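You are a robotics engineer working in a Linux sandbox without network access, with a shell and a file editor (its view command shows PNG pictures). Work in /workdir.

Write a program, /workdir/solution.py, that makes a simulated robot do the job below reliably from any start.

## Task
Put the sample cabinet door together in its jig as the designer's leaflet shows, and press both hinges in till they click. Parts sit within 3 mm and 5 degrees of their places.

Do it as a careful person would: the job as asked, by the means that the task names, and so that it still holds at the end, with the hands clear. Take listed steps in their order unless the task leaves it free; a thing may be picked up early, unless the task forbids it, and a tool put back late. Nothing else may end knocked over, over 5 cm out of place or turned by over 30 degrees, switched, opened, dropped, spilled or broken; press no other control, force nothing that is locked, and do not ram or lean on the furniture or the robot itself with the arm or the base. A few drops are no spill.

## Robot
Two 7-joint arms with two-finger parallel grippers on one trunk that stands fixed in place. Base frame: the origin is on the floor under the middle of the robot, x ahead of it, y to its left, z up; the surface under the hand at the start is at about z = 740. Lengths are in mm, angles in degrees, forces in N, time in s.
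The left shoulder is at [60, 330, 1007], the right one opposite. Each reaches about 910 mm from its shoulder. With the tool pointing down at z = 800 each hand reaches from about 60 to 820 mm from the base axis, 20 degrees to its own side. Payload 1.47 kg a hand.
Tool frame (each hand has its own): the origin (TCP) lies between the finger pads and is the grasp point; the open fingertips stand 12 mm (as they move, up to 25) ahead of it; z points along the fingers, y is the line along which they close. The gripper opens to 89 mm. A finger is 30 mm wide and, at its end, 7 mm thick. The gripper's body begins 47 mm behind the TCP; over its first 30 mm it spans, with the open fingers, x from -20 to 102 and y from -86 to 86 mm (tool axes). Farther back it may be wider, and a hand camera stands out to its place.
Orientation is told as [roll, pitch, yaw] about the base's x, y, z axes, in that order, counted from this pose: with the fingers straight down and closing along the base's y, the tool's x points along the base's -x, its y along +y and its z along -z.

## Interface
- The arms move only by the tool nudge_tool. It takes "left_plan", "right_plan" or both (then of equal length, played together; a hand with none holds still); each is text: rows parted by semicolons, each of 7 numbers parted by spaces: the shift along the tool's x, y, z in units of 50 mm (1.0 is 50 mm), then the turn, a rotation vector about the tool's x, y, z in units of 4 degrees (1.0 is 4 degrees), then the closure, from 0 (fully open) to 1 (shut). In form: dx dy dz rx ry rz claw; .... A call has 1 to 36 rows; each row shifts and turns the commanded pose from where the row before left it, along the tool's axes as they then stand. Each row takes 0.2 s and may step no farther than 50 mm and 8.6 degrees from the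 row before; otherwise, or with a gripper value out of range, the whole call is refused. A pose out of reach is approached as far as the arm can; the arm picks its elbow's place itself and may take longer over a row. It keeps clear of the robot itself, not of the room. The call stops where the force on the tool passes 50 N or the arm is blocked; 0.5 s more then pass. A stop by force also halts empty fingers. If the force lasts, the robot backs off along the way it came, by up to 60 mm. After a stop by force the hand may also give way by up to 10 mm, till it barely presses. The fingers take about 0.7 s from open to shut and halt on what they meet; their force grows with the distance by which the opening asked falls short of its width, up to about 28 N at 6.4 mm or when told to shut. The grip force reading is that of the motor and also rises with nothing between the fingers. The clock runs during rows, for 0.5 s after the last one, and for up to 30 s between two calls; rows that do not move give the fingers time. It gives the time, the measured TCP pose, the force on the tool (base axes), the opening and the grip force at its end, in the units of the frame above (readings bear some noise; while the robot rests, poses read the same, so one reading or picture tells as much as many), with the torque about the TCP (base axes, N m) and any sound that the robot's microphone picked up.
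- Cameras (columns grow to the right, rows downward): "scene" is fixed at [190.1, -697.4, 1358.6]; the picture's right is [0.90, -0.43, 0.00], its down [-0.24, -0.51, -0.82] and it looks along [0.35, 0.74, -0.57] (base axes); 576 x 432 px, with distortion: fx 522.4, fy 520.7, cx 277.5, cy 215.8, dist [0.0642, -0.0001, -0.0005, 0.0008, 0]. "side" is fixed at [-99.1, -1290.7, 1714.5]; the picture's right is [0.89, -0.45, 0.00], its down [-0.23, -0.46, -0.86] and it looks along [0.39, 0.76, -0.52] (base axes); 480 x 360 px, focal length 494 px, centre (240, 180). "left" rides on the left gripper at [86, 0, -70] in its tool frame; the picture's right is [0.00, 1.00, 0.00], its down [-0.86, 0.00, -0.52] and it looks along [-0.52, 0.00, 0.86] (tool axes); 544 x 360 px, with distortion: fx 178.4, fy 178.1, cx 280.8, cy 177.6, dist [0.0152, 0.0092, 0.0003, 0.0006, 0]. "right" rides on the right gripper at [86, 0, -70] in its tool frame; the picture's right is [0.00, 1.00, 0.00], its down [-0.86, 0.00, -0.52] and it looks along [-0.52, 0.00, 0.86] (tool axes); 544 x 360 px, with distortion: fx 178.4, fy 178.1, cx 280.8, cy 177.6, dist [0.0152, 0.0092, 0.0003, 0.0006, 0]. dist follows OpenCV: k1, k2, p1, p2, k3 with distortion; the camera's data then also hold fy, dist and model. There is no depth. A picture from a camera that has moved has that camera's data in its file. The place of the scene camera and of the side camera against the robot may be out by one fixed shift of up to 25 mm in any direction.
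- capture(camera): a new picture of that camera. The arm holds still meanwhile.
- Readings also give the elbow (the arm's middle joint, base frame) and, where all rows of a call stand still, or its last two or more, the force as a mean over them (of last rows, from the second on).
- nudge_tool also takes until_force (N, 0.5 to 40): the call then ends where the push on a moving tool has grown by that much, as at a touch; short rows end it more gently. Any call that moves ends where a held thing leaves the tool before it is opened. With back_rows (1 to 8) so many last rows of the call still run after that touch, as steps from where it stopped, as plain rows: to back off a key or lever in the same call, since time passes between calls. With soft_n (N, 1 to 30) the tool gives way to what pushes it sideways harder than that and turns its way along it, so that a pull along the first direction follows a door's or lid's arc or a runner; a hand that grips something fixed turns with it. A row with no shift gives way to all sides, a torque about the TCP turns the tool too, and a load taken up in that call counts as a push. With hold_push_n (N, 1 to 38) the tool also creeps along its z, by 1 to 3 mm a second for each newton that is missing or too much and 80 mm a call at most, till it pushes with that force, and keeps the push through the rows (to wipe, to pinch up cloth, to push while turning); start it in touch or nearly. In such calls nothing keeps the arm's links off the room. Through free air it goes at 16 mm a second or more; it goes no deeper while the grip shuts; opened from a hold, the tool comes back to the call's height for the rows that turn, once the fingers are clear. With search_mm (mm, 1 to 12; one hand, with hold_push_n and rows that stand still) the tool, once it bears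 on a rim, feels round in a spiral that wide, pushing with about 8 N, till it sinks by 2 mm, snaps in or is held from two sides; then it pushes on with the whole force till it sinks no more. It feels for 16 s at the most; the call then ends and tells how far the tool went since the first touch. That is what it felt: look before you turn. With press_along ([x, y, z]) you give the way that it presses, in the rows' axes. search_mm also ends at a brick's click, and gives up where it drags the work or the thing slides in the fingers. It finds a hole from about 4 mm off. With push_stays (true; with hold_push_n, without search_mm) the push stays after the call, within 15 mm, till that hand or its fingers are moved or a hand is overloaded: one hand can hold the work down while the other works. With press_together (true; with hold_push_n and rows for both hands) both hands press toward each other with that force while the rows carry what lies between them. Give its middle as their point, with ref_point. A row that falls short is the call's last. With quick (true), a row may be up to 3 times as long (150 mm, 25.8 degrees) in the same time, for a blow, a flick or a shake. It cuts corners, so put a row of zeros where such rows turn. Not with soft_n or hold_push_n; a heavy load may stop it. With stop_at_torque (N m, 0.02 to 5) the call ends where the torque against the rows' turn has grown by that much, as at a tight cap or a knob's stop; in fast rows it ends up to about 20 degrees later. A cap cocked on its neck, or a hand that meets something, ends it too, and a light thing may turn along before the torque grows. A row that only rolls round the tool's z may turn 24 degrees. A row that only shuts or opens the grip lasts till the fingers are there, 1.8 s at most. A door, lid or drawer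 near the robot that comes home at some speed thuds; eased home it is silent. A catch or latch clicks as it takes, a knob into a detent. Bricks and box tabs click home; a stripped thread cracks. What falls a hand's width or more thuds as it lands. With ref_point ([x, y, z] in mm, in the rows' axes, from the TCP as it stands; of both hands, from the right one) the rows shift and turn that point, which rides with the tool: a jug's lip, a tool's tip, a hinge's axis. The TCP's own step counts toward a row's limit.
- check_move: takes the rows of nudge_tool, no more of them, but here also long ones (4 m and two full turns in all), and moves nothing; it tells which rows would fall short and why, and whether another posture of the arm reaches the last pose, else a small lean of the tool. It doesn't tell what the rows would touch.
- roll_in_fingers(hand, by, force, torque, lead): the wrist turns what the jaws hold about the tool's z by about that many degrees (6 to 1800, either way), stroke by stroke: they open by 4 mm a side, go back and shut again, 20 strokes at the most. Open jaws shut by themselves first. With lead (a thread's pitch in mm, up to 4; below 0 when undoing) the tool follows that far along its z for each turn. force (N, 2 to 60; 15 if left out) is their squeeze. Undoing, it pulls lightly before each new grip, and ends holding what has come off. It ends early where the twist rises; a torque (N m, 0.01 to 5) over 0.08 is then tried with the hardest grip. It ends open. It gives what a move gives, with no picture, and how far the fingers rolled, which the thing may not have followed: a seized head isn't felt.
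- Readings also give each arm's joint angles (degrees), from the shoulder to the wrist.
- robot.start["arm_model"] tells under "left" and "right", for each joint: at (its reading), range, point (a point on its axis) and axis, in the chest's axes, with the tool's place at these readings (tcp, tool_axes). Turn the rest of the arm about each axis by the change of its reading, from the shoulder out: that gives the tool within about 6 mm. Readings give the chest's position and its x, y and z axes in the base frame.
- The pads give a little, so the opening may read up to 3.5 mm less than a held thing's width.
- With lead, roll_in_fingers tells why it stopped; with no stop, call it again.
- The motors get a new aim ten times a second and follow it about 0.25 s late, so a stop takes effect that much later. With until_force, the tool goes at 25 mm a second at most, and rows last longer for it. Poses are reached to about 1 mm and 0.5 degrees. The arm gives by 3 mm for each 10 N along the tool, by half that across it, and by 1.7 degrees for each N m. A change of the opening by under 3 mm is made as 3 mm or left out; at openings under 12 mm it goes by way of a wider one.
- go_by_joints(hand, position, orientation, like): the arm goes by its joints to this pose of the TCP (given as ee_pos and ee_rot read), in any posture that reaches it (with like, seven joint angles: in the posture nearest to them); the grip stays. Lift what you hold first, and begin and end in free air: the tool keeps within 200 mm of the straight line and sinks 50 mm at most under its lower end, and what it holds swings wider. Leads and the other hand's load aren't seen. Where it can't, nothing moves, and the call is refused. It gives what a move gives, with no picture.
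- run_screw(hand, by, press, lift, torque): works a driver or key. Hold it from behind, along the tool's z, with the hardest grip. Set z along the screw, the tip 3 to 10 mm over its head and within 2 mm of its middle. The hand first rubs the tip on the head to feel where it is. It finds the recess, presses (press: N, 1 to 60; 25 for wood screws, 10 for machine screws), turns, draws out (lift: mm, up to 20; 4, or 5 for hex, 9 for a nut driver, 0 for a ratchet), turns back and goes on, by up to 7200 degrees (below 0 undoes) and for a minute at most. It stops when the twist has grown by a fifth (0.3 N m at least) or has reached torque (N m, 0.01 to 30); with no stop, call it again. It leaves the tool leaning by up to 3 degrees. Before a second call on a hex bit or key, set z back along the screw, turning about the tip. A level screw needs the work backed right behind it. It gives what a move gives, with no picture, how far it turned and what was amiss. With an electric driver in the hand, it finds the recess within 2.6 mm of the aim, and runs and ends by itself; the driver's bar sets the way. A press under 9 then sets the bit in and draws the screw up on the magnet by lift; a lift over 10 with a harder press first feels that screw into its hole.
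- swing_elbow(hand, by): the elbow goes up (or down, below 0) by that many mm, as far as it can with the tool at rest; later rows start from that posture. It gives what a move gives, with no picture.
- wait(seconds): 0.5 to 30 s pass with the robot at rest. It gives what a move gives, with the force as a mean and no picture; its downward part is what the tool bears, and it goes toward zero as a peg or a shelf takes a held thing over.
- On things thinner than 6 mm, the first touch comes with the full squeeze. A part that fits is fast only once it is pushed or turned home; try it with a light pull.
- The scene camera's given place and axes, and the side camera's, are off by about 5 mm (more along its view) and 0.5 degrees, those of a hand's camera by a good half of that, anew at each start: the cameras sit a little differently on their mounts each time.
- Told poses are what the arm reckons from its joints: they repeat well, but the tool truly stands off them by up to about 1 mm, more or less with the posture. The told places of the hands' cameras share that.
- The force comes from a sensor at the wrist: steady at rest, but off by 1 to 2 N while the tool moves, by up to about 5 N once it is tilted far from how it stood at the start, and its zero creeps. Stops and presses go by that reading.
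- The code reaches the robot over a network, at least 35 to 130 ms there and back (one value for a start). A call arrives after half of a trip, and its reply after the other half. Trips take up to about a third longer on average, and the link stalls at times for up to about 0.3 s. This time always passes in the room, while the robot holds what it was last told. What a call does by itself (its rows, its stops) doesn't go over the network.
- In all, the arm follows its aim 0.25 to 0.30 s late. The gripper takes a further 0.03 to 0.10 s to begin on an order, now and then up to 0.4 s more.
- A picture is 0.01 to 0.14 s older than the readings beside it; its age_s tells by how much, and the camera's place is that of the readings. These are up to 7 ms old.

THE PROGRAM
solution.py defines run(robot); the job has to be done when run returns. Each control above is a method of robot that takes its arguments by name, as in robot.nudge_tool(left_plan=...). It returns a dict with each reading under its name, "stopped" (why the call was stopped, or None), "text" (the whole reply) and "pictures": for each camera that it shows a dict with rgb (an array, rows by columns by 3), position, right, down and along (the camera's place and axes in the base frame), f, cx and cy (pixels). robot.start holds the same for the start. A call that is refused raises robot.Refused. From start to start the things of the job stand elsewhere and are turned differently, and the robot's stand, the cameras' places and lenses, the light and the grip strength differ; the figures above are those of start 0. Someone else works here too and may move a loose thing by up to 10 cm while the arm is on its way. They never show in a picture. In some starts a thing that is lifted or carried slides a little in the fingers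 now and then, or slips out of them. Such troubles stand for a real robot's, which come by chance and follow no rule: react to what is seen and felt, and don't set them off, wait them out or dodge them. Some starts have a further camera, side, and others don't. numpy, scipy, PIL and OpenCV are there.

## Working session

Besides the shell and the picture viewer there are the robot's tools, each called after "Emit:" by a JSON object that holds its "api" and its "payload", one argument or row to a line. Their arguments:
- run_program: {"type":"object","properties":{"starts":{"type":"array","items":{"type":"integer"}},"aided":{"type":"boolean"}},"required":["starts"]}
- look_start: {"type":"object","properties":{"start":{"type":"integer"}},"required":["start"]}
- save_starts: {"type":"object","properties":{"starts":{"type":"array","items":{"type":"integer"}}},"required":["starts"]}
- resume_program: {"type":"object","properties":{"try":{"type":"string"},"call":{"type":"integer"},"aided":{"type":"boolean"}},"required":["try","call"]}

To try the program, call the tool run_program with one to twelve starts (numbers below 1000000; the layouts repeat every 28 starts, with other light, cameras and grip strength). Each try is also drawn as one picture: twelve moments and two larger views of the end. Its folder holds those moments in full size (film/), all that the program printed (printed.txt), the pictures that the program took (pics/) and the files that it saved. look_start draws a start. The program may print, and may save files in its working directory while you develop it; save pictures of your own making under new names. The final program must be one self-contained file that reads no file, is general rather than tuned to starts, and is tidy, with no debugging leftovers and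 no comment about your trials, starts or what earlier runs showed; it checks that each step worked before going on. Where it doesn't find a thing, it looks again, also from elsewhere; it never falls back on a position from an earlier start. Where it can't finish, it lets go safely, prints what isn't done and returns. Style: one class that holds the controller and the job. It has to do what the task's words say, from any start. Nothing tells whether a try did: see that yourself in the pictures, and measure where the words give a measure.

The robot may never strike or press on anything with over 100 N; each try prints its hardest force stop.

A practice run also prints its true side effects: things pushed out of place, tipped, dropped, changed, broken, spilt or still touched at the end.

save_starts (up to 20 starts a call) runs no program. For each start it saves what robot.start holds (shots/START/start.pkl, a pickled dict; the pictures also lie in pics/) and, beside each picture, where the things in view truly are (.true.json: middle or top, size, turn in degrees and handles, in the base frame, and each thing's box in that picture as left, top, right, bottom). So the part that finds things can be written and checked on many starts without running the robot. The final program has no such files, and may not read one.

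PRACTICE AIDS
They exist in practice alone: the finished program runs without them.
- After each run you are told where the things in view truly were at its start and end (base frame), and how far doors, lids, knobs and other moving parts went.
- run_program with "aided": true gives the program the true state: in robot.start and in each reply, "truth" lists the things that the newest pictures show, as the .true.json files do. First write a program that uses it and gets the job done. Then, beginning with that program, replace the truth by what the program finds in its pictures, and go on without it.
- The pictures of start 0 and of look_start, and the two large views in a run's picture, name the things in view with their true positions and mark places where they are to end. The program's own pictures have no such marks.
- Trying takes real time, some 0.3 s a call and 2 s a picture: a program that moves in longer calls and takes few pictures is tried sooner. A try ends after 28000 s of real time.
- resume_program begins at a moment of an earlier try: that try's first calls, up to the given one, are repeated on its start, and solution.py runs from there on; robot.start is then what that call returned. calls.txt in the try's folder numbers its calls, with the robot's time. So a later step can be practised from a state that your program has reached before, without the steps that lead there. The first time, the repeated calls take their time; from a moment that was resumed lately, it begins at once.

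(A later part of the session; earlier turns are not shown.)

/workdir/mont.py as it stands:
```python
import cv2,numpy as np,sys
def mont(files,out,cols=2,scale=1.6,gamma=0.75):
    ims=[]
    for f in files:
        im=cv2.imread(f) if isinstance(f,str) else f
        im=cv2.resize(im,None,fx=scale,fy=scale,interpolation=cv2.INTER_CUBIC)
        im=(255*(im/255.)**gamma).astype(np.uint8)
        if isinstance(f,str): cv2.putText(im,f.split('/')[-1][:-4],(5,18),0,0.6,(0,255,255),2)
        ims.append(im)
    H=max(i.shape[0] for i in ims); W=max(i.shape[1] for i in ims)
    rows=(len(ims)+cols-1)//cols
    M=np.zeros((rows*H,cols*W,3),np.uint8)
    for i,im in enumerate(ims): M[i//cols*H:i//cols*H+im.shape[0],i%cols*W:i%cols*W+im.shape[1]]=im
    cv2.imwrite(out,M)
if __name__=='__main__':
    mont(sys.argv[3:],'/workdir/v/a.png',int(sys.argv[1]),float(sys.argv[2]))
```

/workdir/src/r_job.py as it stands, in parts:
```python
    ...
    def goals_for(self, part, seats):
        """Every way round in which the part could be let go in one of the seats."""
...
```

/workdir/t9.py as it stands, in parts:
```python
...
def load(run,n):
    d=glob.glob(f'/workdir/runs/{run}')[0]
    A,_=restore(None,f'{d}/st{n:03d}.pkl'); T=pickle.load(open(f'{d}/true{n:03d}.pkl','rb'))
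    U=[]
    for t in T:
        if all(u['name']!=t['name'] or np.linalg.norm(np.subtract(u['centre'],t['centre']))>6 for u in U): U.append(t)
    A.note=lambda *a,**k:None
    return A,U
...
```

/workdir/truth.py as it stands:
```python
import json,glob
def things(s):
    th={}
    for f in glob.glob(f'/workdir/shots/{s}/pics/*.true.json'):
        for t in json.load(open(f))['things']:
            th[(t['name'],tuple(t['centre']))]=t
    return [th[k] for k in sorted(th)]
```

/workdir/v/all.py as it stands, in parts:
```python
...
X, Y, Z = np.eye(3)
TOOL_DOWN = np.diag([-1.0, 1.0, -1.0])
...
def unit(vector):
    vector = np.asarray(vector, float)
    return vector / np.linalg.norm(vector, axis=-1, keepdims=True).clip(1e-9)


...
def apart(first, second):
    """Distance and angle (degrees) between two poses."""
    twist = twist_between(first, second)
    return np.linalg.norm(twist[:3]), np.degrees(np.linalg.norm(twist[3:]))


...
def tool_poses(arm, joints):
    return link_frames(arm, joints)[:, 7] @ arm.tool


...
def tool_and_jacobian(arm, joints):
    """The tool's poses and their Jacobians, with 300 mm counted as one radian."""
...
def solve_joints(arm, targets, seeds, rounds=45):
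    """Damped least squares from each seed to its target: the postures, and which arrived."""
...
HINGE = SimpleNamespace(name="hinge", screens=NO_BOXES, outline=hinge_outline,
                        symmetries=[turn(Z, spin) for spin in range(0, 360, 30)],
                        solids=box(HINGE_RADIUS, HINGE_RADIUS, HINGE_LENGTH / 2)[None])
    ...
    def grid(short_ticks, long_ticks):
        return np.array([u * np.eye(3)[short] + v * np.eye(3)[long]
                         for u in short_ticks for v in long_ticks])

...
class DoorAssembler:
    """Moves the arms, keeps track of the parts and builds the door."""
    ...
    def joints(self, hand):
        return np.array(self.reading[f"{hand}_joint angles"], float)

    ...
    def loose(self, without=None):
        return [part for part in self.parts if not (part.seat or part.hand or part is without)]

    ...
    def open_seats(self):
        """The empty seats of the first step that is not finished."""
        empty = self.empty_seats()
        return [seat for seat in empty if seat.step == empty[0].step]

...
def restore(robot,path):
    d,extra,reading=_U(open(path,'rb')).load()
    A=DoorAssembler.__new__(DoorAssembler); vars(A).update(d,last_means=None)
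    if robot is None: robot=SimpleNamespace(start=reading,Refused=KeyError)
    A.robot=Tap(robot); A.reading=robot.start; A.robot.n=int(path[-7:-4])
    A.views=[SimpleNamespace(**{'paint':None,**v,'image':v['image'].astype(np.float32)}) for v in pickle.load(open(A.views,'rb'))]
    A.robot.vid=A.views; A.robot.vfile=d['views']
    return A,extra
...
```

```bash
cd /workdir && cat dv.py | head -40; cat > t20.py <<'E'
exec(open('dv.py').read())
A,_=restore(None,'runs/044_start81/ck680.pkl')
seats=A.open_seats()
part=[p for p in A.loose() if p.shape is HINGE]
for p in part:
    plan=A.plan(p,A.goals_for(p,seats))
    if plan: print(plan.hand,plan.cost,plan.pick_joints,plan.place_joints,plan.goal.seat.name)
arm=A.arms['right']; print(arm.range, arm.points, arm.at)
q=np.array([100,96,-93,149,-6,-48,99.]); T=tool_poses(arm,q[None]); print(T)
j,a=solve_joints(arm,T,np.array([[76,3,-46,157,43,-49,-20.]])); print(j,a)
j,a=solve_joints(arm,T,plan.place_joints[None]); print(j,a)
E
python3 t20.py
```

```text
# dev helpers: exec'd after src
import glob,pickle,json,time
_src=''.join(open(f).read() for f in sorted(glob.glob('/workdir/src/*.py'))); _src+=open('/workdir/dev/log.py').read(); open('/workdir/v/all.py','w').write(_src); exec(compile(_src,'/workdir/v/all.py','exec'))
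from truth import things
from mont import mont
np.set_printoptions(suppress=True,precision=2,linewidth=170,legacy='1.25')
def loadviews(p):
    V=[]
    for d in pickle.load(open(p,'rb')):
        v=SimpleNamespace(**{'paint':None,**d}); v.image=v.image.astype(np.float32); V.append(v)
    return V
def canvas(v,s=2):
    im=cv2.resize(np.clip(v.image[...,::-1]*1.15,0,255).astype(np.uint8),None,fx=s,fy=s,interpolation=cv2.INTER_CUBIC)
    return im
def dots(im,v,pts,s=2,col=(0,0,255),r=0):
    for p in project(v,pts):
        q=(p+.5)*s-.5
        if 0<=q[0]<im.shape[1]-1 and 0<=q[1]<im.shape[0]-1:
            if r: cv2.circle(im,(int(round(q[0])),int(round(q[1]))),r,col,-1)
            else: im[int(round(q[1])),int(round(q[0]))]=col
def drawshape(im,v,shape,T,s=2,col=(0,0,255),solids=NO_BOXES,r=1):
    p,_=shape.outline(apply(inverse(T),v.camera[:3,3])); p=apply(T,p)
    dots(im,v,p[visible(v,p,np.concatenate([solids,T@shape.screens]))],s,col,r)
def drawboxes(im,v,boxes,s=2,col=(0,0,255),sp=1.5):
    p,_=edge_samples(np.concatenate([box_edges(b) for b in boxes]),sp)
    dots(im,v,p[visible(v,p,np.array(boxes))],s,col)
def crop(im,v,pt,half,s):
    c=((project(v,np.array([pt],float))[0]+.5)*s).astype(int)
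    pad=cv2.copyMakeBorder(im,2000,2000,2000,2000,0)
    c=np.clip(c,-1500,3000)
    return pad[c[1]+2000-half:c[1]+2000+half,c[0]+2000-half:c[0]+2000+half]
def tile(ims,out='/workdir/v/a.png',cols=3): mont(ims,out,cols,1,1)
def fitbox(V,J,b,solids=NO_BOXES,reaches=(6,4,3,2,2),top=True,free=(0,1,2,3,5)):
    b=np.array(b,float)
    def samp(b):
        B=box(b[0:2],b[2:4],b[4:6]); E=box_edges(B,top)
        return B,E
    for reach in reaches:
        B,E=samp(b); cnt=[max(1,round(np.linalg.norm(e[1]-e[0])/2.5)) for e in E]
        def pts(b):
right 3.3152443958176674 [ 33.24  24.91   0.   118.23   0.    36.86 -26.58] [ 65.9   40.96 -37.39 139.67  34.53 -71.68  15.99] the right hinge
[[-175.  175.]
 [-116.  118.]
 [-175.  175.]
 [  -3.  181.]
 [-175.  175.]
 [ -95.  178.]
 [-175.  175.]] [[  60.  -329.8 1006.9]
 [  60.  -329.8 1006.9]
 [   9.7 -376.1 1291.8]
 [  49.8 -344.4 1304. ]
 [ 324.4 -125.6 1308.5]
 [ 324.4 -125.6 1308.5]
 [ 383.7  -78.  1211.5]] [  42.6   -13.49   -4.16  115.48   -0.99   77.94 -141.21]
[[[   0.01   -0.02    1.    591.79]
  [   0.01   -1.     -0.02 -168.79]
  [   1.      0.01   -0.01 1004.35]
  [   0.      0.      0.      1.  ]]]
[[ 71.33  34.2  -43.28 142.45  34.37 -67.64  12.19]] [ True]
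[[ 68.87  33.06 -40.51 142.2   34.51 -68.54  10.43]] [ True]
```

```bash
cd /workdir && python3 - <<'E'
import re,glob,numpy as np
rows=[]
for f in sorted(glob.glob('runs/0[234]*/trace.txt')):
    prev={}
    for l in open(f):
        m=re.match(r'#(\d+) \S+ go_by (\w+) .*?p\[([^\]]*)\].* o[\d.]+ \[([^\]]*)\] dq (\d+)',l)
        if m:
            q=np.array(m[4].split(),float); rows.append((f[5:16],int(m[1]),m[2],m[3],q,int(m[5]),prev.get(m[2]))); prev[m[2]]=q
dq=np.array([r[5] for r in rows]); print(len(dq),np.histogram(dq,[0,2,4,6,8,10,15,20,25,40,60,400]))
for r in rows:
    if r[5]>=20: print(r[0],r[1],r[2],'[%s]'%r[3],r[4].astype(int),r[5],None if r[6] is None else r[6].astype(int))
E
```

```text
17987 (array([11614,  4350,  1243,   384,   173,   172,    10,     5,    17,
           5,    14]), array([  0,   2,   4,   6,   8,  10,  15,  20,  25,  40,  60, 400]))
020_start4/ 324 left [426.2, 265.1, 991.3] [  9  -6  -1 118   4  84  17] 98 [  9  -7  -2 119   2  87   8]
022_start12 404 right [654.2, -139.6, 1106.2] [  5   0  18 123  40  -3  -7] 24 [-13  10   3 126  -1  45  -9]
022_start12 406 right [643.2, -110.0, 1002.8] [-84 -84  95 135   8 -39  78] 128 [ 24  17   4 123  39 -36  -8]
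022_start19 54 right [675.1, -103.0, 846.5] [ 17  44   4  73  -2  63 -79] 94 [ 15  44   6  80  -6  56 -97]
023_start34 235 left [652.3, 111.8, 920.1] [ 13  30   2  87  20  60 -85] 23 [ -10   30    4   93   20   60 -107]
023_start34 577 right [314.7, -154.1, 1386.4] [100 -23 -23  66 142 -87 -81] 157 [ 36  -3  -1 123   0  60  55]
023_start34 579 right [519.3, 33.9, 1524.3] [146 -11 -81  69  96 -22 -24] 85 [ 78 -13 -15  74 108 -49 -33]
023_start37 226 right [318.1, -81.4, 1374.0] [ 57 -47  -5 114 -14  57 104] 33 [ 31 -17   2 137   0  60  53]
023_start37 428 right [276.8, -256.9, 1395.6] [-36 -47  -6 104  60 112   0] 74 [ 32 -17   1 137   0  60  53]
023_start37 685 left [368.8, 248.1, 1300.7] [ 12 -38  22 111 -38  90 -38] 26 [ 10 -16  16 102 -12  77 -84]
023_start37 998 right [169.9, -374.8, 1324.0] [-50 -50 -14  99  32 126  39] 27 [  5 -37  -8 119  11  88  55]
023_start38 223 right [106.2, -340.3, 1467.4] [ 10 -50 -20  68  27 122  37] 33 [ 34 -36   0 103   2  88  55]
023_start39 136 right [600.3, -29.9, 899.5] [ 33  49  18 114  47 -77 -23] 30 [ 32  45 -12 100  35 -23  32]
023_start39 1076 left [479.2, 119.1, 1329.0] [12  0 10 62  8 99 86] 27 [10 -3  6 92  5 73 37]
028_start44 868 right [594.7, -160.6, 1003.4] [100  96 -92 148  -5 -48  99] 87 [ 61  11 -39 143  54 -48  13]
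029_start51 502 right [593.2, -110.2, 1005.1] [ 50  30 -12 133  42 -73  -7] 30 [ 71  15 -34 163  12 -74   4]
029_start52 452 right [657.0, -82.0, 998.0] [ 23  34  14 121  32 -65 -16] 53 [ 63  31 -42 120  14 -31  16]
029_start54 591 right [143.9, -418.5, 1489.6] [-44 -53 -21  86  38 101  49] 67 [ 24 -37   1 108 -11  76  72]
034_start54 767 right [572.2, -170.3, 1036.9] [  43    0  -26  110    0   55 -132] 26 [ 48  -1 -24 113  47  19 -97]
035_start59 44 right [600.1, -30.3, 949.7] [110 106 -93 132 -21 -24 124] 133 [ 42  32 -10 120  41 -42  10]
035_start59 1149 left [550.8, 227.4, 1001.0] [ 25  13  -6  95 -16  83 -57] 177 [ 24   7  -6 103 -19  78 -67]
035_start60 998 left [515.1, 150.1, 1051.6] [  41    2  -20  101    1   77 -129] 20 [ 46   5 -20 113   4  36 -92]
035_start63 778 right [-205.9, -154.3, 1577.8] [-31 -45 -29  68 153 137  34] 57 [ 20 -29  -3  94  48  86  37]
035_start65 262 right [565.6, -83.6, 914.5] [ 42  14  -1 122 -78  51 110] 29 [ 42  14  -1 122 -78  51 110]
035_start65 457 right [36.1, -320.9, 1430.0] [-24 -60 -29  84  46 128  54] 58 [ 32 -46   2 113   2  82  75]
035_start65 544 right [337.9, -370.8, 1299.4] [  1 -45 -10 107   5  90  61] 25 [ 32 -17   2 137   0  60  53]
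035_start77 354 right [242.4, -212.0, 1486.9] [  81  -37    9   80  121  -78 -105] 142 [ 33 -30   0 114   0  54  37]
040_start10 560 right [594.1, -61.0, 1004.7] [-71 -83  97 138  17 -30  71] 127 [ 63   8 -10 139  41 -37 -40]
044_start70 673 right [467.9, -56.3, 987.5] [ 64   0 -22 161  17 -51 -31] 21 [ 58   8 -21 140  10  -3 -35]
044_start73 318 right [200.9, 8.5, 1578.2] [ 11   1  15  37  72 105  39] 32 [23 13 14 38 47 90 52]
044_start81 692 right [594.0, -170.3, 1008.1] [100  96 -93 149  -6 -48  99] 88 [ 76   3 -46 157  43 -49 -20]
044_start81 836 left [421.6, 409.2, 935.9] [-16 -29   7 155  -8  38  75] 28 [-15 -32   6 158  -6  40  73]
044_start81 1612 left [558.5, 426.4, 971.9] [ -9  -8   0 134 -11  28  14] 63 [ -27  -31    8  157   -1   36 -124]
044_start81 1613 left [574.7, 423.1, 966.1] [ -8  -5  -2 133  -9  26   4] 38 [ -9  -8   0 134 -11  28  14]
044_start81 1614 left [607.2, 423.8, 955.7] [ -6   1  -3 129 -10  20  -9] 22 [ -8  -5  -2 133  -9  26   4]
044_start81 1763 left [526.0, 406.3, 938.6] [ -2   0  -6 123  -3  54 116] 26 [ -2   6  -6 116   0  58 110]
044_start81 1764 left [492.0, 402.5, 932.3] [ -5  -8  -2 133  -9  49 101] 41 [ -2   0  -6 123  -3  54 116]
044_start81 1765 left [457.1, 410.2, 923.0] [-12 -14   5 142 -13  45  84] 35 [ -5  -8  -2 133  -9  49 101]
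044_start81 1851 left [461.0, 412.5, 933.6] [-19 -17  11 144 -10  41 109] 45 [-11 -19   3 146  -8  41  76]
044_start81 1852 left [443.6, 412.3, 929.8] [-19 -20  11 147 -11  42 102] 34 [-19 -17  11 144 -10  41 109]
044_start83 467 left [483.4, 59.5, 1390.3] [ 33   0   5  58 -11  88  91] 25 [28 -3 -4 91 -5 68 40]
```

```bash
cd /workdir && cat > t21.py <<'E'
import re,glob,numpy as np,pickle
rows=[]
for f in sorted(glob.glob('runs/0[234]*/trace.txt')):
    prev={}; ref=0
    for l in open(f):
        if 'refused go_by' in l: ref+=1
        m=re.match(r'#(\d+) \S+ go_by (\w+) .*?p\[([^\]]*)\].* o[\d.]+ \[([^\]]*)\] dq (\d+)',l)
        if m:
            q=np.array(m[4].split(),float); rows.append((f[5:17],int(m[1]),m[2],m[3],q,int(m[5]),prev.get(m[2]),ref)); prev[m[2]]=q; ref=0
pickle.dump(rows,open('v/rows.pkl','wb'))
import matplotlib; matplotlib.use('Agg'); import matplotlib.pyplot as P
fig,ax=P.subplots(2,2,figsize=(14,10))
for i,h in enumerate(('left','right')):
    Q=np.array([r[4] for r in rows if r[2]==h]); d=np.array([r[5] for r in rows if r[2]==h]); rf=np.array([r[7] for r in rows if r[2]==h])
    for k,(a,b) in enumerate(((6,5),(3,5))):
        ax[i,k].scatter(Q[:,a],Q[:,b],s=3,c=np.minimum(d,15)); ax[i,k].scatter(Q[d>=20,a],Q[d>=20,b],s=30,c='r'); ax[i,k].scatter(Q[rf>0,a],Q[rf>0,b],s=30,c='m',marker='x'); ax[i,k].set_title(f'{h} j{a+1} vs j{b+1}'); ax[i,k].grid()
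P.tight_layout(); P.savefig('v/a.png',dpi=75)
for r in rows:
    if r[7]: print(r[0],r[1],r[2],'[%s]'%r[3],r[4].astype(int),r[5],None if r[6] is None else r[6].astype(int),r[7])
E
python3 t21.py
```

```text
Traceback (most recent call last):
  File "/workdir/t21.py", line 11, in <module>
    import matplotlib; matplotlib.use('Agg'); import matplotlib.pyplot as P
    ^^^^^^^^^^^^^^^^^
ModuleNotFoundError: No module named 'matplotlib'
```

```bash
cd /workdir && cat > t21.py <<'E'
import pickle,numpy as np,cv2
rows=pickle.load(open('v/rows.pkl','rb'))
ims=[]
for h in ('left','right'):
  row=[]
  for a,b in ((6,5),(3,5),(4,5)):
    im=np.full((420,480,3),255,np.uint8)
    X=lambda v:int(240+v*1.3); Y=lambda v:int(260-v*1.6)
    for g in range(-180,181,30):
        cv2.line(im,(X(g),0),(X(g),420),(220,220,220) if g else (120,120,120)); cv2.line(im,(0,Y(g)),(480,Y(g)),(220,220,220) if g else (120,120,120))
    for r in rows:
        if r[2]==h: cv2.circle(im,(X(r[4][a]),Y(r[4][b])),1,(90,60,0),-1)
    for r in rows:
        if r[2]==h and r[5]>=20: cv2.circle(im,(X(r[4][a]),Y(r[4][b])),4,(0,0,255),1)
        if r[2]==h and r[7]: cv2.drawMarker(im,(X(r[4][a]),Y(r[4][b])),(255,0,255),1,8)
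    cv2.putText(im,f'{h} j{a+1} (x) j{b+1} (y)',(5,15),0,.5,(0,0,0)); row.append(im)
  ims.append(np.hstack(row))
cv2.imwrite('v/a.png',np.vstack(ims))
for r in rows:
    if r[7]: print(r[0],r[1],r[2],'[%s]'%r[3],r[4].astype(int),r[5],None if r[6] is None else r[6].astype(int),r[7])
E
python3 t21.py
```

```text
020_start1/t 403 right [603.0, -28.3, 998.7] [ 68  29 -28 129  38 -51  -5] 1 [ 62  20 -17 123  33 -38 -18] 1
022_start19/ 747 right [702.3, -210.7, 925.7] [ 24  22 -11 124  16 -17 -85] 3 [ 39  27 -11 128  37 -36 -12] 1
022_start21/ 65 right [559.3, -162.5, 852.3] [ 28  10  -8 133  53  16  53] 1 [ 13   3  -6 137  49  37  76] 1
022_start21/ 67 right [603.8, -134.8, 895.6] [ 47  18 -15 132  56 -19   2] 3 [ 39  14 -13 132  57  -1  26] 1
022_start21/ 103 right [783.0, -81.3, 1035.2] [ 37  36 -11  91  54 -19 -56] 5 [ 22  33  -3  94  34   1 -86] 1
023_start36/ 529 right [639.7, -124.0, 921.4] [ -1  30   2 104  78  68  -6] 1 [ -1  22   5 106  81  60 126] 1
028_start41/ 341 right [246.7, -251.7, 1389.0] [ 12 -43  -4  86  15 108 118] 1 [ 17 -27  -2  96  11  92  88] 1
028_start44/ 103 right [691.6, -171.5, 873.7] [ 37  38  -7 110  68 -33  10] 1 [ 14  35   0 102  76 -16  35] 1
028_start44/ 716 right [537.0, -320.7, 852.5] [  8   3  -7 142   9  16 -19] 1 [ 22   3 -15 147  19  -7  24] 1
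029_start48/ 136 right [696.0, -229.0, 887.2] [ 45  41 -34 127  13 -44 -60] 0 [  28   40  -26  109   -4  -25 -139] 1
029_start52/ 452 right [657.0, -82.0, 998.0] [ 23  34  14 121  32 -65 -16] 53 [ 63  31 -42 120  14 -31  16] 1
029_start53/ 296 left [601.7, 66.3, 995.9] [29 24 -2 80 -2 74 27] 1 [ 25   7  -7 104 -18  77 -67] 1
029_start53/ 467 right [552.0, -143.1, 1019.8] [ 76  16 -43 151  29 -62  -6] 1 [ 81  -3 -43 161  25 -55 -24] 1
034_start54/ 762 right [656.0, -141.3, 1103.1] [ 51   4 -22 118  72 -14 -36] 8 [ 48  11 -23 112  55   0 -46] 1
034_start54/ 894 right [590.9, -126.1, 996.7] [ 73  27 -38 140  40 -56 -13] 1 [ 70  24 -35 129  41 -40 -36] 1
035_start59/ 80 right [757.8, -72.8, 937.3] [ 28  36  -1  96  55 -10  30] 2 [22 44  0 81 48 11 55] 1
035_start60/ 787 left [392.5, 274.6, 914.4] [ -10  -39   17  166 -138   -2   76] 2 [  -7  -38   14  159 -117   12   78] 1
035_start60/ 788 left [142.0, 137.5, 838.2] [  24  -26   14  166 -142  -33   88] 3 [ -10  -39   17  166 -138   -2   76] 1
035_start65/ 801 left [647.0, 68.2, 1020.0] [ 26  11   7 117  69  -6 -80] 2 [ 20  12   7 117  94 -22 -68] 1
035_start68/ 114 right [821.0, -56.2, 858.4] [ 20  62   5  50 -22  42 -76] 2 [  24   56    3   60  -35   51 -106] 1
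035_start75/ 207 right [706.7, -54.5, 892.3] [ 38  44  -4 108  39 -42  49] 1 [ 40  55  -1  85  43 -30 105] 1
035_start77/ 66 right [574.8, -190.9, 892.1] [ 45  13 -14 131  90 -17   7] 2 [ 39  10 -16 133  77   1  30] 1
035_start77/ 181 right [734.8, 42.5, 921.0] [ 38  55   0  52 -43  60   0] 4 [ 18  57   7  42 -34  76 -89] 1
035_start77/ 730 right [-172.3, -257.9, 1642.3] [ 49 -42  18  34  25  95  20] 5 [ 43 -28  10  54  21  91  25] 1
040_start105 66 right [558.3, -162.1, 851.6] [ 28  10  -9 133  54  16  52] 6 [ 24   2 -17 138  50  37  76] 1
040_start105 68 right [603.6, -132.8, 896.8] [ 47  18 -14 131  58 -19   1] 0 [ 38  14 -12 132  56  -2  26] 1
040_start105 155 right [802.2, -110.7, 896.8] [ 26  63   0  41 -39  66  -1] 1 [ 20  58  -1  53 -31  64 -90] 1
040_start105 156 right [794.5, -57.2, 927.6] [ 30  62   0  40 -43  66  46] 2 [ 26  63   0  41 -39  66  -1] 1
040_start105 558 right [503.5, 65.2, 954.8] [ 55  10  -6 135  30 -17   2] 0 [ 49  11  -4 131  19   3  45] 1
044_start70/ 674 right [545.2, -112.4, 982.3] [ 68  17 -33 151  25 -59  -9] 2 [ 64   0 -22 161  17 -51 -31] 1
044_start73/ 93 right [799.5, -313.4, 889.0] [ 12  45 -15  73  11  43  93] 2 [ 14  41 -19  87  27  37 150] 1
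044_start73/ 228 left [674.5, -20.1, 959.8] [ 53  46 -13 104  42 -53 -16] 0 [ 53  40 -15 103  35 -38 -19] 1
044_start73/ 419 left [759.9, 241.7, 891.3] [ 10  59   1  40 -11  81  83] 1 [ 16  61  -8  45 -23  82 106] 1
044_start82/ 64 right [623.8, -124.2, 935.1] [ 15  10   1 128 -39   1  75] 2 [  8   9   3 119 -65  18 103] 1
044_start83/ 94 right [592.7, -334.2, 882.6] [  7   6  -3 140  29  -1  24] 6 [  8  11  -7 132  31  15  42] 1
```

View /workdir/v/a.png

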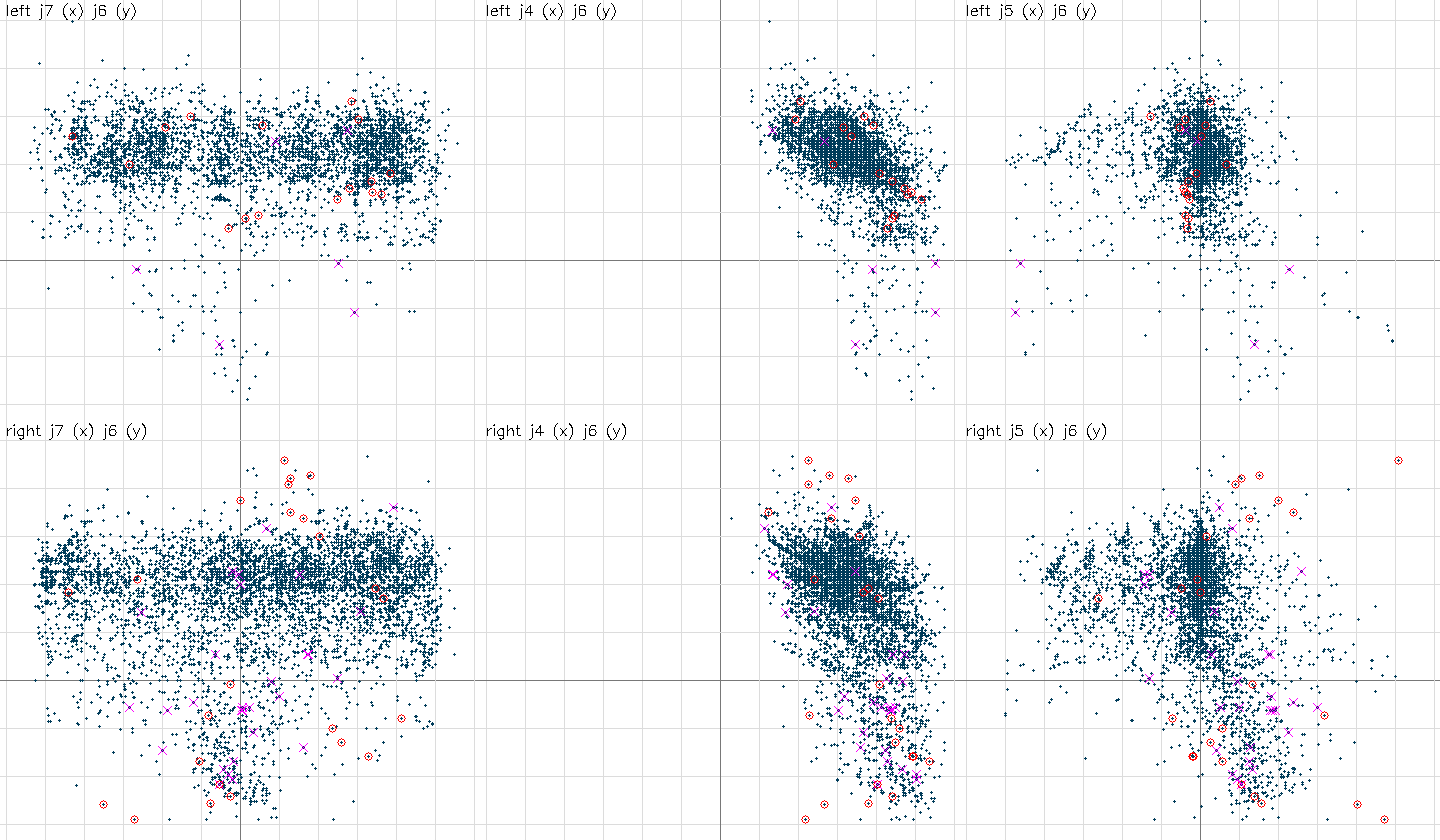

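```bash
cd /workdir && cat > t22.py <<'E'
exec(open('dv.py').read())
A,_=restore(None,'runs/044_start81/ck680.pkl')
rows=pickle.load(open('v/rows.pkl','rb'))
def feat(h,a,b):
    arm=A.arms[h]; P=np.linspace(a,b,21); T=tool_poses(arm,P); p=T[:,:3,3]
    sink=min(p[0,2],p[-1,2])-p[:,2].min()
    d=unit(p[-1]-p[0]); dev=np.linalg.norm((p-p[0])-np.outer((p-p[0])@d,d),axis=1).max()
    sv=np.linalg.svd(tool_and_jacobian(arm,P)[1],compute_uv=False)[:,-1]
    return sink,dev,np.linalg.norm(p[-1]-p[0]),apart(T[0],T[-1])[1],np.abs(b-a).max(),sv[0],sv.min(),sv[-1]
print('refused')
for i,r in enumerate(rows):
    if r[7] and r[5]<15 and rows[i+1][2]==r[2] and rows[i+1][1]==r[1]+1:
        g=2*r[4]-r[6]
        print(r[0],r[1],r[2],r[6].astype(int),rows[i+1][4].astype(int),np.round(feat(r[2],r[6],rows[i+1][4]),2))
print('81',np.round(feat('right',np.array([76,3,-46,157,43,-49,-20.]),np.array([68.9,33,-40.5,142.2,34.5,-68.5,10.4])),2))
F=np.array([feat(r[2],r[6],r[4]) for i,r in enumerate(rows) if r[6] is not None and r[5]<12 and rows[i-1][1]==r[1]-1 and rows[i-1][2]==r[2]])
print(len(F)); print(np.percentile(F,[1,10,50,90,99,99.9,100],axis=0))
E
python3 t22.py
```

```text
refused
020_start1/t 403 right [ 62  20 -17 123  33 -38 -18] [ 76  38 -41 135  43 -63   8] [  8.7   27.41 175.66  28.94  26.     0.21   0.21   0.33]
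022_start19/ 747 right [ 39  27 -11 128  37 -36 -12] [   5   19   -5  118   -7    0 -157] [  0.    25.68 183.76 164.99 145.     0.2    0.14   0.15]
022_start21/ 65 right [ 13   3  -6 137  49  37  76] [ 39  14 -13 132  57  -1  26] [ 5.68 10.46 98.28 64.92 50.    0.33  0.08  0.08]
022_start21/ 67 right [ 39  14 -13 132  57  -1  26] [ 58  22 -18 130  60 -36 -25] [ 0.    9.65 83.51 68.21 51.    0.08  0.05  0.17]
022_start21/ 103 right [ 22  33  -3  94  34   1 -86] [ 46  38 -10  86  78 -41 -36] [  0.    32.46 114.57  87.82  50.     0.18   0.09   0.15]
023_start36/ 529 right [ -1  22   5 106  81  60 126] [   0   37   -2  102   76   77 -137] [  0.     4.85 122.72 107.67 263.     0.41   0.41   0.41]
028_start41/ 341 right [ 17 -27  -2  96  11  92  88] [  3 -58  -7  77  22 124 145] [  0.    44.37 357.97  59.95  57.     0.37   0.33   0.33]
028_start44/ 103 right [ 14  35   0 102  76 -16  35] [ 60  41 -14 118  59 -50 -15] [ 13.    20.2  297.65 102.02  50.     0.04   0.04   0.25]
028_start44/ 716 right [ 22   3 -15 147  19  -7  24] [  4   3  -8 137   0  40 -63] [  0.    17.03 116.34 100.73  87.     0.02   0.02   0.4 ]
029_start48/ 136 right [  28   40  -26  109   -4  -25 -139] [ 62  40 -40 146  32 -64  16] [ 17.51  33.56 188.31 159.83 155.     0.25   0.25   0.33]
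029_start53/ 296 left [ 25   7  -7 104 -18  77 -67] [ 31  42   4  57  15  71 120] [  1.86  22.71 363.64 179.92 187.     0.39   0.19   0.19]
029_start53/ 467 right [ 81  -3 -43 161  25 -55 -24] [ 68  33 -39 141  34 -69  10] [  0.    12.27 103.35  28.22  36.     0.19   0.19   0.35]
034_start54/ 894 right [ 70  24 -35 129  41 -40 -36] [ 75  29 -40 150  38 -73  10] [  4.26  10.83 118.32  32.72  46.     0.22   0.22   0.33]
035_start59/ 80 right [22 44  0 81 48 11 55] [ 34  28  -2 110  67 -30   1] [  0.     7.27 136.05  52.13  54.     0.21   0.08   0.12]
035_start60/ 787 left [  -7  -38   14  159 -117   12   78] [  24  -26   14  166 -142  -33   88] [  0.    75.36 391.82  81.05  45.     0.16   0.12   0.23]
035_start60/ 788 left [ -10  -39   17  166 -138   -2   76] [ 51 -26   7 167 -94   0  77] [  0.    43.59 337.1   42.12  61.     0.17   0.05   0.05]
035_start65/ 801 left [ 20  12   7 117  94 -22 -68] [ 32  10   7 117  43   9 -89] [  0.    40.5  278.96  88.3   51.     0.07   0.01   0.14]
035_start68/ 114 right [  24   56    3   60  -35   51 -106] [ 17  60  10  54 -15  31 -40] [ 0.   13.21 88.6  91.45 66.    0.22  0.2   0.2 ]
035_start75/ 207 right [ 40  55  -1  85  43 -30 105] [ 36  33  -8 131  32 -54  -5] [  0.    14.47 236.05 127.29 110.     0.17   0.17   0.31]
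035_start77/ 66 right [ 39  10 -16 133  77   1  30] [ 52  16 -14 129 100 -34 -14] [ 0.    7.53 46.07 43.39 44.    0.08  0.01  0.15]
035_start77/ 181 right [ 18  57   7  42 -34  76 -89] [ 55  54   0  61 -58  48  90] [  0.    41.62 451.74 131.25 179.     0.12   0.12   0.24]
035_start77/ 730 right [ 43 -28  10  54  21  91  25] [ 49 -54  19   9  40 101  13] [  0.   100.84 656.83  78.61  45.     0.17   0.     0.08]
040_start105 66 right [ 24   2 -17 138  50  37  76] [ 38  14 -12 132  56  -2  26] [  5.1   11.43 103.34  66.67  50.     0.33   0.07   0.07]
040_start105 68 right [ 38  14 -12 132  56  -2  26] [ 57  22 -17 129  61 -36 -26] [ 0.    9.76 85.41 66.72 52.    0.07  0.05  0.17]
040_start105 155 right [ 20  58  -1  53 -31  64 -90] [ 30  62   0  40 -43  66  46] [  0.     4.62 141.81 127.99 136.     0.18   0.11   0.11]
040_start105 156 right [ 26  63   0  41 -39  66  -1] [ 33  62   3  38 -50  67  93] [  0.     1.87 108.17  87.23  94.     0.11   0.1    0.1 ]
040_start105 558 right [ 49  11  -4 131  19   3  45] [ 63   8 -10 139  41 -37 -40] [  0.    16.8  112.31  76.32  85.     0.11   0.06   0.18]
044_start70/ 674 right [ 64   0 -22 161  17 -51 -31] [ 67  33 -38 141  34 -69  10] [  3.27  13.51 163.04  45.55  41.     0.22   0.22   0.35]
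044_start73/ 93 right [ 14  41 -19  87  27  37 150] [ 12  43 -13  68  -3  47  34] [  0.     7.8  113.48 142.39 116.     0.33   0.24   0.24]
044_start73/ 228 left [ 53  40 -15 103  35 -38 -19] [ 53  52 -11 105  50 -68 -12] [ 0.    6.28 97.87 23.51 30.    0.23  0.23  0.34]
044_start73/ 419 left [ 16  61  -8  45 -23  82 106] [ 8 59 13 31 -1 84 62] [  0.    18.75 183.94  57.93  44.     0.13   0.05   0.05]
044_start82/ 64 right [  8   9   3 119 -65  18 103] [ 21  12  -2 136 -18 -15  50] [  0.     5.65 147.67  28.99  53.     0.2    0.07   0.09]
044_start83/ 94 right [  8  11  -7 132  31  15  42] [ 22   3 -14 148  33 -17   1] [ 0.    3.26 55.73 49.87 41.    0.19  0.03  0.06]
81 [ 0.   19.6  96.41 23.89 30.4   0.19  0.19  0.34]
8344
[[  0.     0.85  32.72   0.03   8.     0.07   0.04   0.08]
 [  0.     1.37  60.27   1.03  10.     0.21   0.16   0.19]
 [  0.     9.86 164.93  30.18  33.     0.35   0.31   0.34]
 [  0.    25.   301.68  90.78  87.     0.44   0.41   0.47]
 [  3.68  59.27 496.82 159.9  161.     0.49   0.47   0.5 ]
 [ 10.25 117.54 719.19 179.78 238.66   0.52   0.49   0.52]
 [ 26.23 159.24 820.75 180.   276.     0.56   0.54   0.56]]
```

```bash
cd /workdir && cat build.sh; cat > dev/exp1.py <<'E'
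def run(robot):
    A=DoorAssembler(robot); h='right'; arm=A.arms[h]
    def go(q,say=None,like=None):
        T=tool_poses(arm,np.array(q,float)[None])[0]
        ang=Rotation.from_matrix(T[:3,:3]@TOOL_DOWN).as_euler('xyz',degrees=True)
        like=np.array(q if like is None else like,float)
        try:
            A.reading=robot.go_by_joints(hand=h,position=T[:3,3].tolist(),orientation=ang.tolist(),like=like.tolist())
            d=np.abs(A.joints(h)-q).max()
            if say or d>8: print(say,'dq %.1f'%d,A.joints(h),A.reading['stopped'])
            return d<12
        except robot.Refused as e:
            if say: print(say,'refused')
            return False
    def creep(q):
        for _ in range(40):
            c=A.joints(h); d=np.abs(q-c)[:6].max()
            if np.abs(q-c).max()<3: return
            go(c+(q-c)*min(1,15/max(d,1)))
    np.set_printoptions(suppress=True,precision=1,linewidth=170)
    a=np.array([76,3,-46,157,43,-49,-20.]); b=np.array([68.9,33,-40.5,142.2,34.5,-68.5,10.4])
    creep(np.array([50,-8,-20,120,10,20,-60.])); creep(a)
    for k in range(4):
        go(b,'full'); creep(a)
    for f in (.1,.2,.3,.4,.6,.8):
        creep(a+(b-a)*f); go(b,'from %.1f'%f); creep(a)
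    for f in (.6,.7,.8,.9,1.1,1.2):
        go(a+(b-a)*f,'to %.1f'%f); creep(a)
    for k in range(7):
        for s in (-8,8):
            go(b+s*np.eye(7)[k],'goal j%d %+d'%(k+1,s)); creep(a)
E
./build.sh dev/exp1.py
```

```text
#!/bin/bash
# usage: build.sh [devtail.py ...]
cd /workdir; cat src/*.py > solution.py
for f in "$@"; do cat $f >> solution.py; done
python3 -m py_compile solution.py && wc -l solution.py
2540 solution.py
```

Emit:
{"api": "run_program", "payload": {
  "starts": [81],
  "aided": true
}}

```text
start 81: the program ran to its end; ended at 711 s after 639 calls; force stops 0; side effects: none; picture: runs/045_start81/film.png
truly, at the start (base frame, mm): end rail middle [698.0, -188.0, 760.0], turned -36.0 degrees; middle rail middle [760.0, -203.0, 760.0], turned 166.0 degrees; end rail middle [689.0, -65.0, 760.0], turned 52.0 degrees; beadboard slat middle [485.0, 280.0, 769.0], turned -90.0 degrees; beadboard slat middle [593.0, 280.0, 769.0], turned -90.0 degrees; beadboard slat middle [755.0, 280.0, 769.0], turned -90.0 degrees; beadboard slat middle [539.0, 280.0, 769.0], turned -90.0 degrees; beadboard slat middle [647.0, 280.0, 769.0], turned -90.0 degrees; beadboard slat middle [701.0, 280.0, 769.0], turned -90.0 degrees; hinge stile middle [476.0, -59.0, 771.0], turned -83.0 degrees; barrel hinge middle [615.0, -409.0, 756.0], turned 93.0 degrees; barrel hinge middle [641.0, -323.0, 756.0], turned 133.0 degrees; knob stile middle [600.0, -30.0, 771.0], turned -90.0 degrees; door kit board middle [625.0, -30.0, 756.0], turned -90.0 degrees
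truly, at the end (base frame, mm): end rail middle [698.0, -188.0, 760.0], turned -36.0 degrees; middle rail middle [760.0, -203.0, 760.0], turned 166.0 degrees; end rail middle [689.0, -65.0, 760.0], turned 52.0 degrees; beadboard slat middle [485.0, 280.0, 769.0], turned -90.0 degrees; beadboard slat middle [593.0, 280.0, 769.0], turned -90.0 degrees; beadboard slat middle [755.0, 280.0, 769.0], turned -90.0 degrees; beadboard slat middle [539.0, 280.0, 769.0], turned -90.0 degrees; beadboard slat middle [647.0, 280.0, 769.0], turned -90.0 degrees; beadboard slat middle [701.0, 280.0, 769.0], turned -90.0 degrees; hinge stile middle [458.0, -60.0, 760.0], turned -78.0 degrees; barrel hinge middle [615.0, -409.0, 756.0], turned 93.0 degrees; barrel hinge middle [641.0, -323.0, 756.0], turned 133.0 degrees; knob stile middle [600.0, -30.0, 771.0], turned -90.0 degrees; door kit board middle [625.0, -30.0, 756.0], turned -90.0 degrees; door leaflet middle [942.0, -139.0, 873.0], turned -86.0 degrees; drink can middle [648.0, -670.0, 968.0], turned -120.0 degrees
truly, parts that move: drink can ring pull turns from 0 (shut) to 100 (open) degrees: -0 at the start, -0 to -0 on the way, -0 at the end

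None dq 15.0 [ 54.9   2.4 -24.9 157.1  42.7 -49.7 -20.6] None
None dq 15.0 [ 54.9   2.4 -24.9 157.1  42.7 -49.7 -20.6] None
None dq 15.0 [ 54.9   2.4 -24.9 157.1  42.7 -49.7 -20.6] None
None dq 15.0 [ 54.9   2.4 -24.9 157.1  42.7 -49.7 -20.6] None
None dq 15.0 [ 54.9   2.4 -24.9 157.1  42.7 -49.7 -20.6] None
goal j6 +8 dq 93.6 [ 98.1  93.4 -93.7 146.7 -16.9 -47.7 104. ] None
goal j7 -8 dq 149.0 [-80.1 -81.6  94.6 148.9   7.7 -48.1  69.4] None
None dq 15.5 [ 47.2  -2.5 -18.8 156.8  39.4 -48.6 -11.3] None
None dq 14.9 [ 47.3   0.3 -18.1 157.   41.1 -48.8 -15.7] None
None dq 15.0 [ 47.5   1.4 -17.7 156.9  42.3 -49.  -18.3] None
None dq 15.2 [ 47.9   2.  -17.4 156.6  44.1 -49.1 -20.6] None
None dq 15.0 [ 47.9   2.4 -17.4 156.7  44.  -49.7 -20.8] None
None dq 15.1 [ 48.    2.3 -17.3 156.5  44.8 -49.5 -21.7] None
None dq 15.0 [ 48.    2.3 -17.3 156.5  44.8 -49.5 -21.7] None
None dq 15.0 [ 48.    2.3 -17.3 156.5  44.8 -49.4 -21.7] None
None dq 15.0 [ 48.    2.3 -17.3 156.5  44.8 -49.5 -21.7] None
None dq 15.0 [ 48.    2.3 -17.3 156.5  44.8 -49.5 -21.7] None
None dq 15.0 [ 48.    2.3 -17.3 156.5  44.8 -49.4 -21.7] None
None dq 15.0 [ 48.    2.3 -17.3 156.5  44.8 -49.5 -21.7] None
None dq 15.0 [ 48.    2.3 -17.3 156.5  44.8 -49.5 -21.7] None
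None dq 15.0 [ 48.    2.3 -17.3 156.5  44.8 -49.5 -21.7] None
None dq 15.0 [ 48.    2.3 -17.3 156.5  44.8 -49.4 -21.7] None
None dq 15.0 [ 48.    2.3 -17.3 156.5  44.8 -49.5 -21.7] None
None dq 15.0 [ 48.    2.3 -17.3 156.5  44.8 -49.5 -21.7] None
None dq 15.0 [ 48.    2.3 -17.3 156.5  44.8 -49.5 -21.7] None
None dq 15.0 [ 48.    2.3 -17.3 156.5  44.8 -49.4 -21.7] None
None dq 15.0 [ 48.    2.3 -17.3 156.5  44.8 -49.4 -21.7] None
None dq 15.0 [ 48.    2.3 -17.3 156.5  44.8 -49.4 -21.7] None
None dq 15.0 [ 48.    2.3 -17.3 156.5  44.8 -49.4 -21.7] None
None dq 15.0 [ 48.    2.3 -17.3 156.5  44.8 -49.4 -21.7] None
None dq 15.0 [ 48.    2.3 -17.3 156.5  44.8 -49.5 -21.7] None
None dq 15.0 [ 48.    2.3 -17.3 156.5  44.8 -49.4 -21.7] None
None dq 15.0 [ 48.    2.3 -17.3 156.5  44.8 -49.5 -21.7] None
None dq 15.0 [ 48.    2.3 -17.3 156.5  44.8 -49.4 -21.7] None
None dq 15.0 [ 48.    2.3 -17.3 156.5  44.8 -49.4 -21.7] None
None dq 15.0 [ 48.    2.3 -17.3 156.5  44.8 -49.5 -21.7] None
None dq 15.0 [ 48.    2.3 -17.3 156.5  44.8 -49.5 -21.7] None
None dq 15.0 [ 48.    2.3 -17.3 156.5  44.8 -49.4 -21.7] None
goal j7 +8 dq 86.7 [100.3  94.5 -92.5 149.   -5.3 -47.6 105.1] None
None dq 13.7 [ 96.7  88.5 -89.4 150.2  -5.8 -48.2  98.3] None
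```

```bash
cd /workdir && grep -v "^None dq 1[45]" runs/045_start81/printed.txt; grep -c . runs/045_start81/printed.txt; head -30 runs/045_start81/printed.txt
```

```text
None dq 9.1 [ 51.2  -0.6 -21.3 143.8  32.5 -24.1 -35.2] None
full dq 88.7 [100.   96.3 -93.  148.9  -5.9 -48.1  99.1] None
None dq 13.5 [ 96.3  90.7 -89.9 150.2  -6.  -49.1  93.5] None
full dq 89.0 [100.   96.3 -93.3 148.9  -6.5 -48.1  99.4] None
None dq 13.3 [ 96.3  90.5 -90.  150.   -6.2 -49.   93.5] None
full dq 88.9 [100.1  96.3 -93.  148.9  -5.9 -47.8  99.3] None
None dq 13.0 [ 96.3  89.8 -90.  150.1  -6.6 -48.7  93.1] None
full dq 89.8 [100.   96.5 -93.7 148.8  -7.5 -48.  100.2] None
None dq 12.2 [ 96.3  89.7 -90.3 150.   -7.2 -48.7  93.1] None
from 0.1 dq 89.7 [100.2  96.4 -93.5 148.8  -7.  -47.6 100.1] None
None dq 12.8 [ 96.5  89.8 -90.  149.9  -6.7 -48.   93.6] None
from 0.2 dq 88.7 [100.1  96.3 -93.  148.9  -5.9 -47.8  99.1] None
None dq 13.3 [ 96.5  90.5 -89.8 150.1  -6.  -48.4  93.3] None
from 0.3 dq 1.6 [ 67.6  32.2 -38.9 142.   34.8 -68.6   9.1] None
from 0.4 dq 1.1 [ 68.   32.7 -39.4 142.   34.8 -68.9   9.6] None
from 0.6 dq 2.2 [ 67.2  32.1 -38.3 142.   35.  -68.9   9. ] None
from 0.8 dq 3.1 [ 66.   32.  -37.4 141.8  34.6 -69.4   8.7] None
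to 0.6 dq 2.8 [ 69.3  20.1 -39.9 147.8  38.6 -61.   -3.4] None
to 0.7 dq 3.5 [ 68.   23.1 -38.6 146.2  37.8 -63.4  -0.8] None
to 0.8 dq 1.9 [ 68.6  26.1 -39.7 145.1  36.4 -64.8   3.1] None
to 0.9 dq 92.9 [ 99.8  95.1 -95.5 149.9 -11.4 -48.4 100.3] None
to 1.1 dq 85.0 [ 99.9  97.4 -90.7 147.9  -1.1 -48.4  98.4] None
None dq 12.6 [ 96.6  91.1 -87.7 149.5  -1.4 -48.5  92.2] None
None dq 12.8 [ 94.   85.  -84.8 150.9  -1.4 -48.7  85.9] None
to 1.2 dq 184.0 [ -17.6    4.5   45.4  143.1 -151.2   63.7  162.9] None
None dq 10.1 [ 59.6   2.8 -30.1 156.4  34.1 -44.8 -12.3] None
goal j1 -8 dq 87.9 [ 92.2  95.6 -92.8 149.   -5.7 -47.7  98.3] None
None dq 13.1 [ 89.9  89.2 -89.6 150.1  -5.9 -48.   92.2] None
goal j1 +8 dq 89.9 [108.1  96.6 -93.4 148.9  -6.9 -47.7 100.3] None
None dq 12.9 [103.2  90.  -90.1 149.9  -7.  -48.1  93.9] None
goal j2 -8 dq 2.0 [ 67.2  24.4 -38.5 142.   34.8 -68.8   9.3] None
goal j2 +8 dq 83.8 [100.7  99.3 -87.3 149.1  -3.5 -47.5  94.2] None
goal j3 -8 dq 41.0 [ 31.8  24.   -7.5 139.6  33.8 -78.2  -8.3] None
goal j3 +8 dq 91.7 [107.1  95.8 -90.4 148.8  -7.6 -47.8 102.1] None
goal j4 -8 dq 40.3 [ 33.5  27.   -0.2 131.5  32.6 -77.7  -7.7] None
goal j4 +8 dq 85.6 [102.2  95.  -89.1 155.8  -8.8 -50.3  96. ] None
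goal j5 -8 dq 81.1 [ 99.   92.1 -91.2 147.   -4.3 -54.2  91.5] None
None dq 12.9 [ 95.6  86.4 -88.2 148.6  -3.2 -53.4  85.6] None
goal j5 +8 dq 147.3 [-78.4 -89.5  91.  151.2   3.2 -41.1  90.3] None
goal j6 -8 dq 183.7 [  50.    -4.2  -21.5  146.8 -149.2   65.6  160. ] None
None dq 11.5 [ 54.8   2.2 -25.  156.3  30.6 -41.4  -9. ] None
goal j6 +8 dq 93.6 [ 98.1  93.4 -93.7 146.7 -16.9 -47.7 104. ] None
goal j7 -8 dq 149.0 [-80.1 -81.6  94.6 148.9   7.7 -48.1  69.4] None
goal j7 +8 dq 86.7 [100.3  94.5 -92.5 149.   -5.3 -47.6 105.1] None
None dq 13.7 [ 96.7  88.5 -89.4 150.2  -5.8 -48.2  98.3] None
173
None dq 9.1 [ 51.2  -0.6 -21.3 143.8  32.5 -24.1 -35.2] None
None dq 15.8 [ 50.7   1.5 -20.4 151.6  39.3 -39.4 -26.4] None
None dq 15.2 [ 50.4   2.2 -20.2 154.8  41.4 -45.7 -23. ] None
None dq 15.2 [ 50.4   2.5 -20.  156.   42.8 -48.2 -21.8] None
None dq 15.1 [ 50.4   2.6 -19.9 156.4  43.4 -49.3 -21.7] None
None dq 15.1 [ 50.5   2.6 -19.8 156.4  44.2 -49.5 -22. ] None
None dq 14.9 [ 50.4   2.5 -19.9 156.6  44.  -49.5 -21.9] None
None dq 15.0 [ 50.3   2.4 -19.9 156.7  43.9 -49.6 -21.9] None
None dq 15.0 [ 50.3   2.4 -19.9 156.7  43.9 -49.6 -21.9] None
None dq 15.0 [ 50.3   2.4 -19.9 156.7  43.9 -49.6 -21.9] None
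None dq 15.0 [ 50.3   2.4 -19.9 156.7  43.9 -49.6 -21.9] None
None dq 15.0 [ 50.3   2.4 -19.9 156.7  43.9 -49.6 -21.9] None
None dq 15.0 [ 50.3   2.4 -19.9 156.7  43.9 -49.6 -21.9] None
None dq 15.0 [ 50.3   2.4 -19.9 156.7  43.9 -49.6 -21.9] None
None dq 15.0 [ 50.3   2.4 -19.9 156.7  43.9 -49.6 -21.9] None
None dq 15.0 [ 50.3   2.4 -19.9 156.7  43.9 -49.6 -21.9] None
None dq 15.0 [ 50.3   2.4 -19.9 156.7  43.9 -49.6 -21.9] None
None dq 15.0 [ 50.3   2.4 -19.9 156.7  43.9 -49.6 -21.9] None
None dq 15.0 [ 50.3   2.4 -19.9 156.7  43.9 -49.6 -21.9] None
None dq 15.0 [ 50.3   2.4 -19.9 156.7  43.9 -49.6 -21.9] None
None dq 15.0 [ 50.3   2.4 -19.9 156.7  43.9 -49.6 -21.9] None
None dq 15.0 [ 50.3   2.4 -19.9 156.7  43.9 -49.6 -21.9] None
None dq 15.0 [ 50.3   2.4 -19.9 156.7  43.9 -49.6 -21.9] None
None dq 15.0 [ 50.3   2.4 -19.9 156.7  43.9 -49.6 -21.9] None
None dq 15.0 [ 50.3   2.4 -19.9 156.7  43.9 -49.6 -21.9] None
None dq 15.0 [ 50.3   2.4 -19.9 156.7  43.9 -49.6 -21.9] None
None dq 15.0 [ 50.3   2.4 -19.9 156.7  43.9 -49.6 -21.9] None
None dq 15.0 [ 50.3   2.4 -19.9 156.7  43.9 -49.6 -21.9] None
None dq 15.0 [ 50.3   2.4 -19.9 156.7  43.9 -49.6 -21.9] None
None dq 15.0 [ 50.3   2.4 -19.9 156.7  43.9 -49.6 -21.9] None
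```

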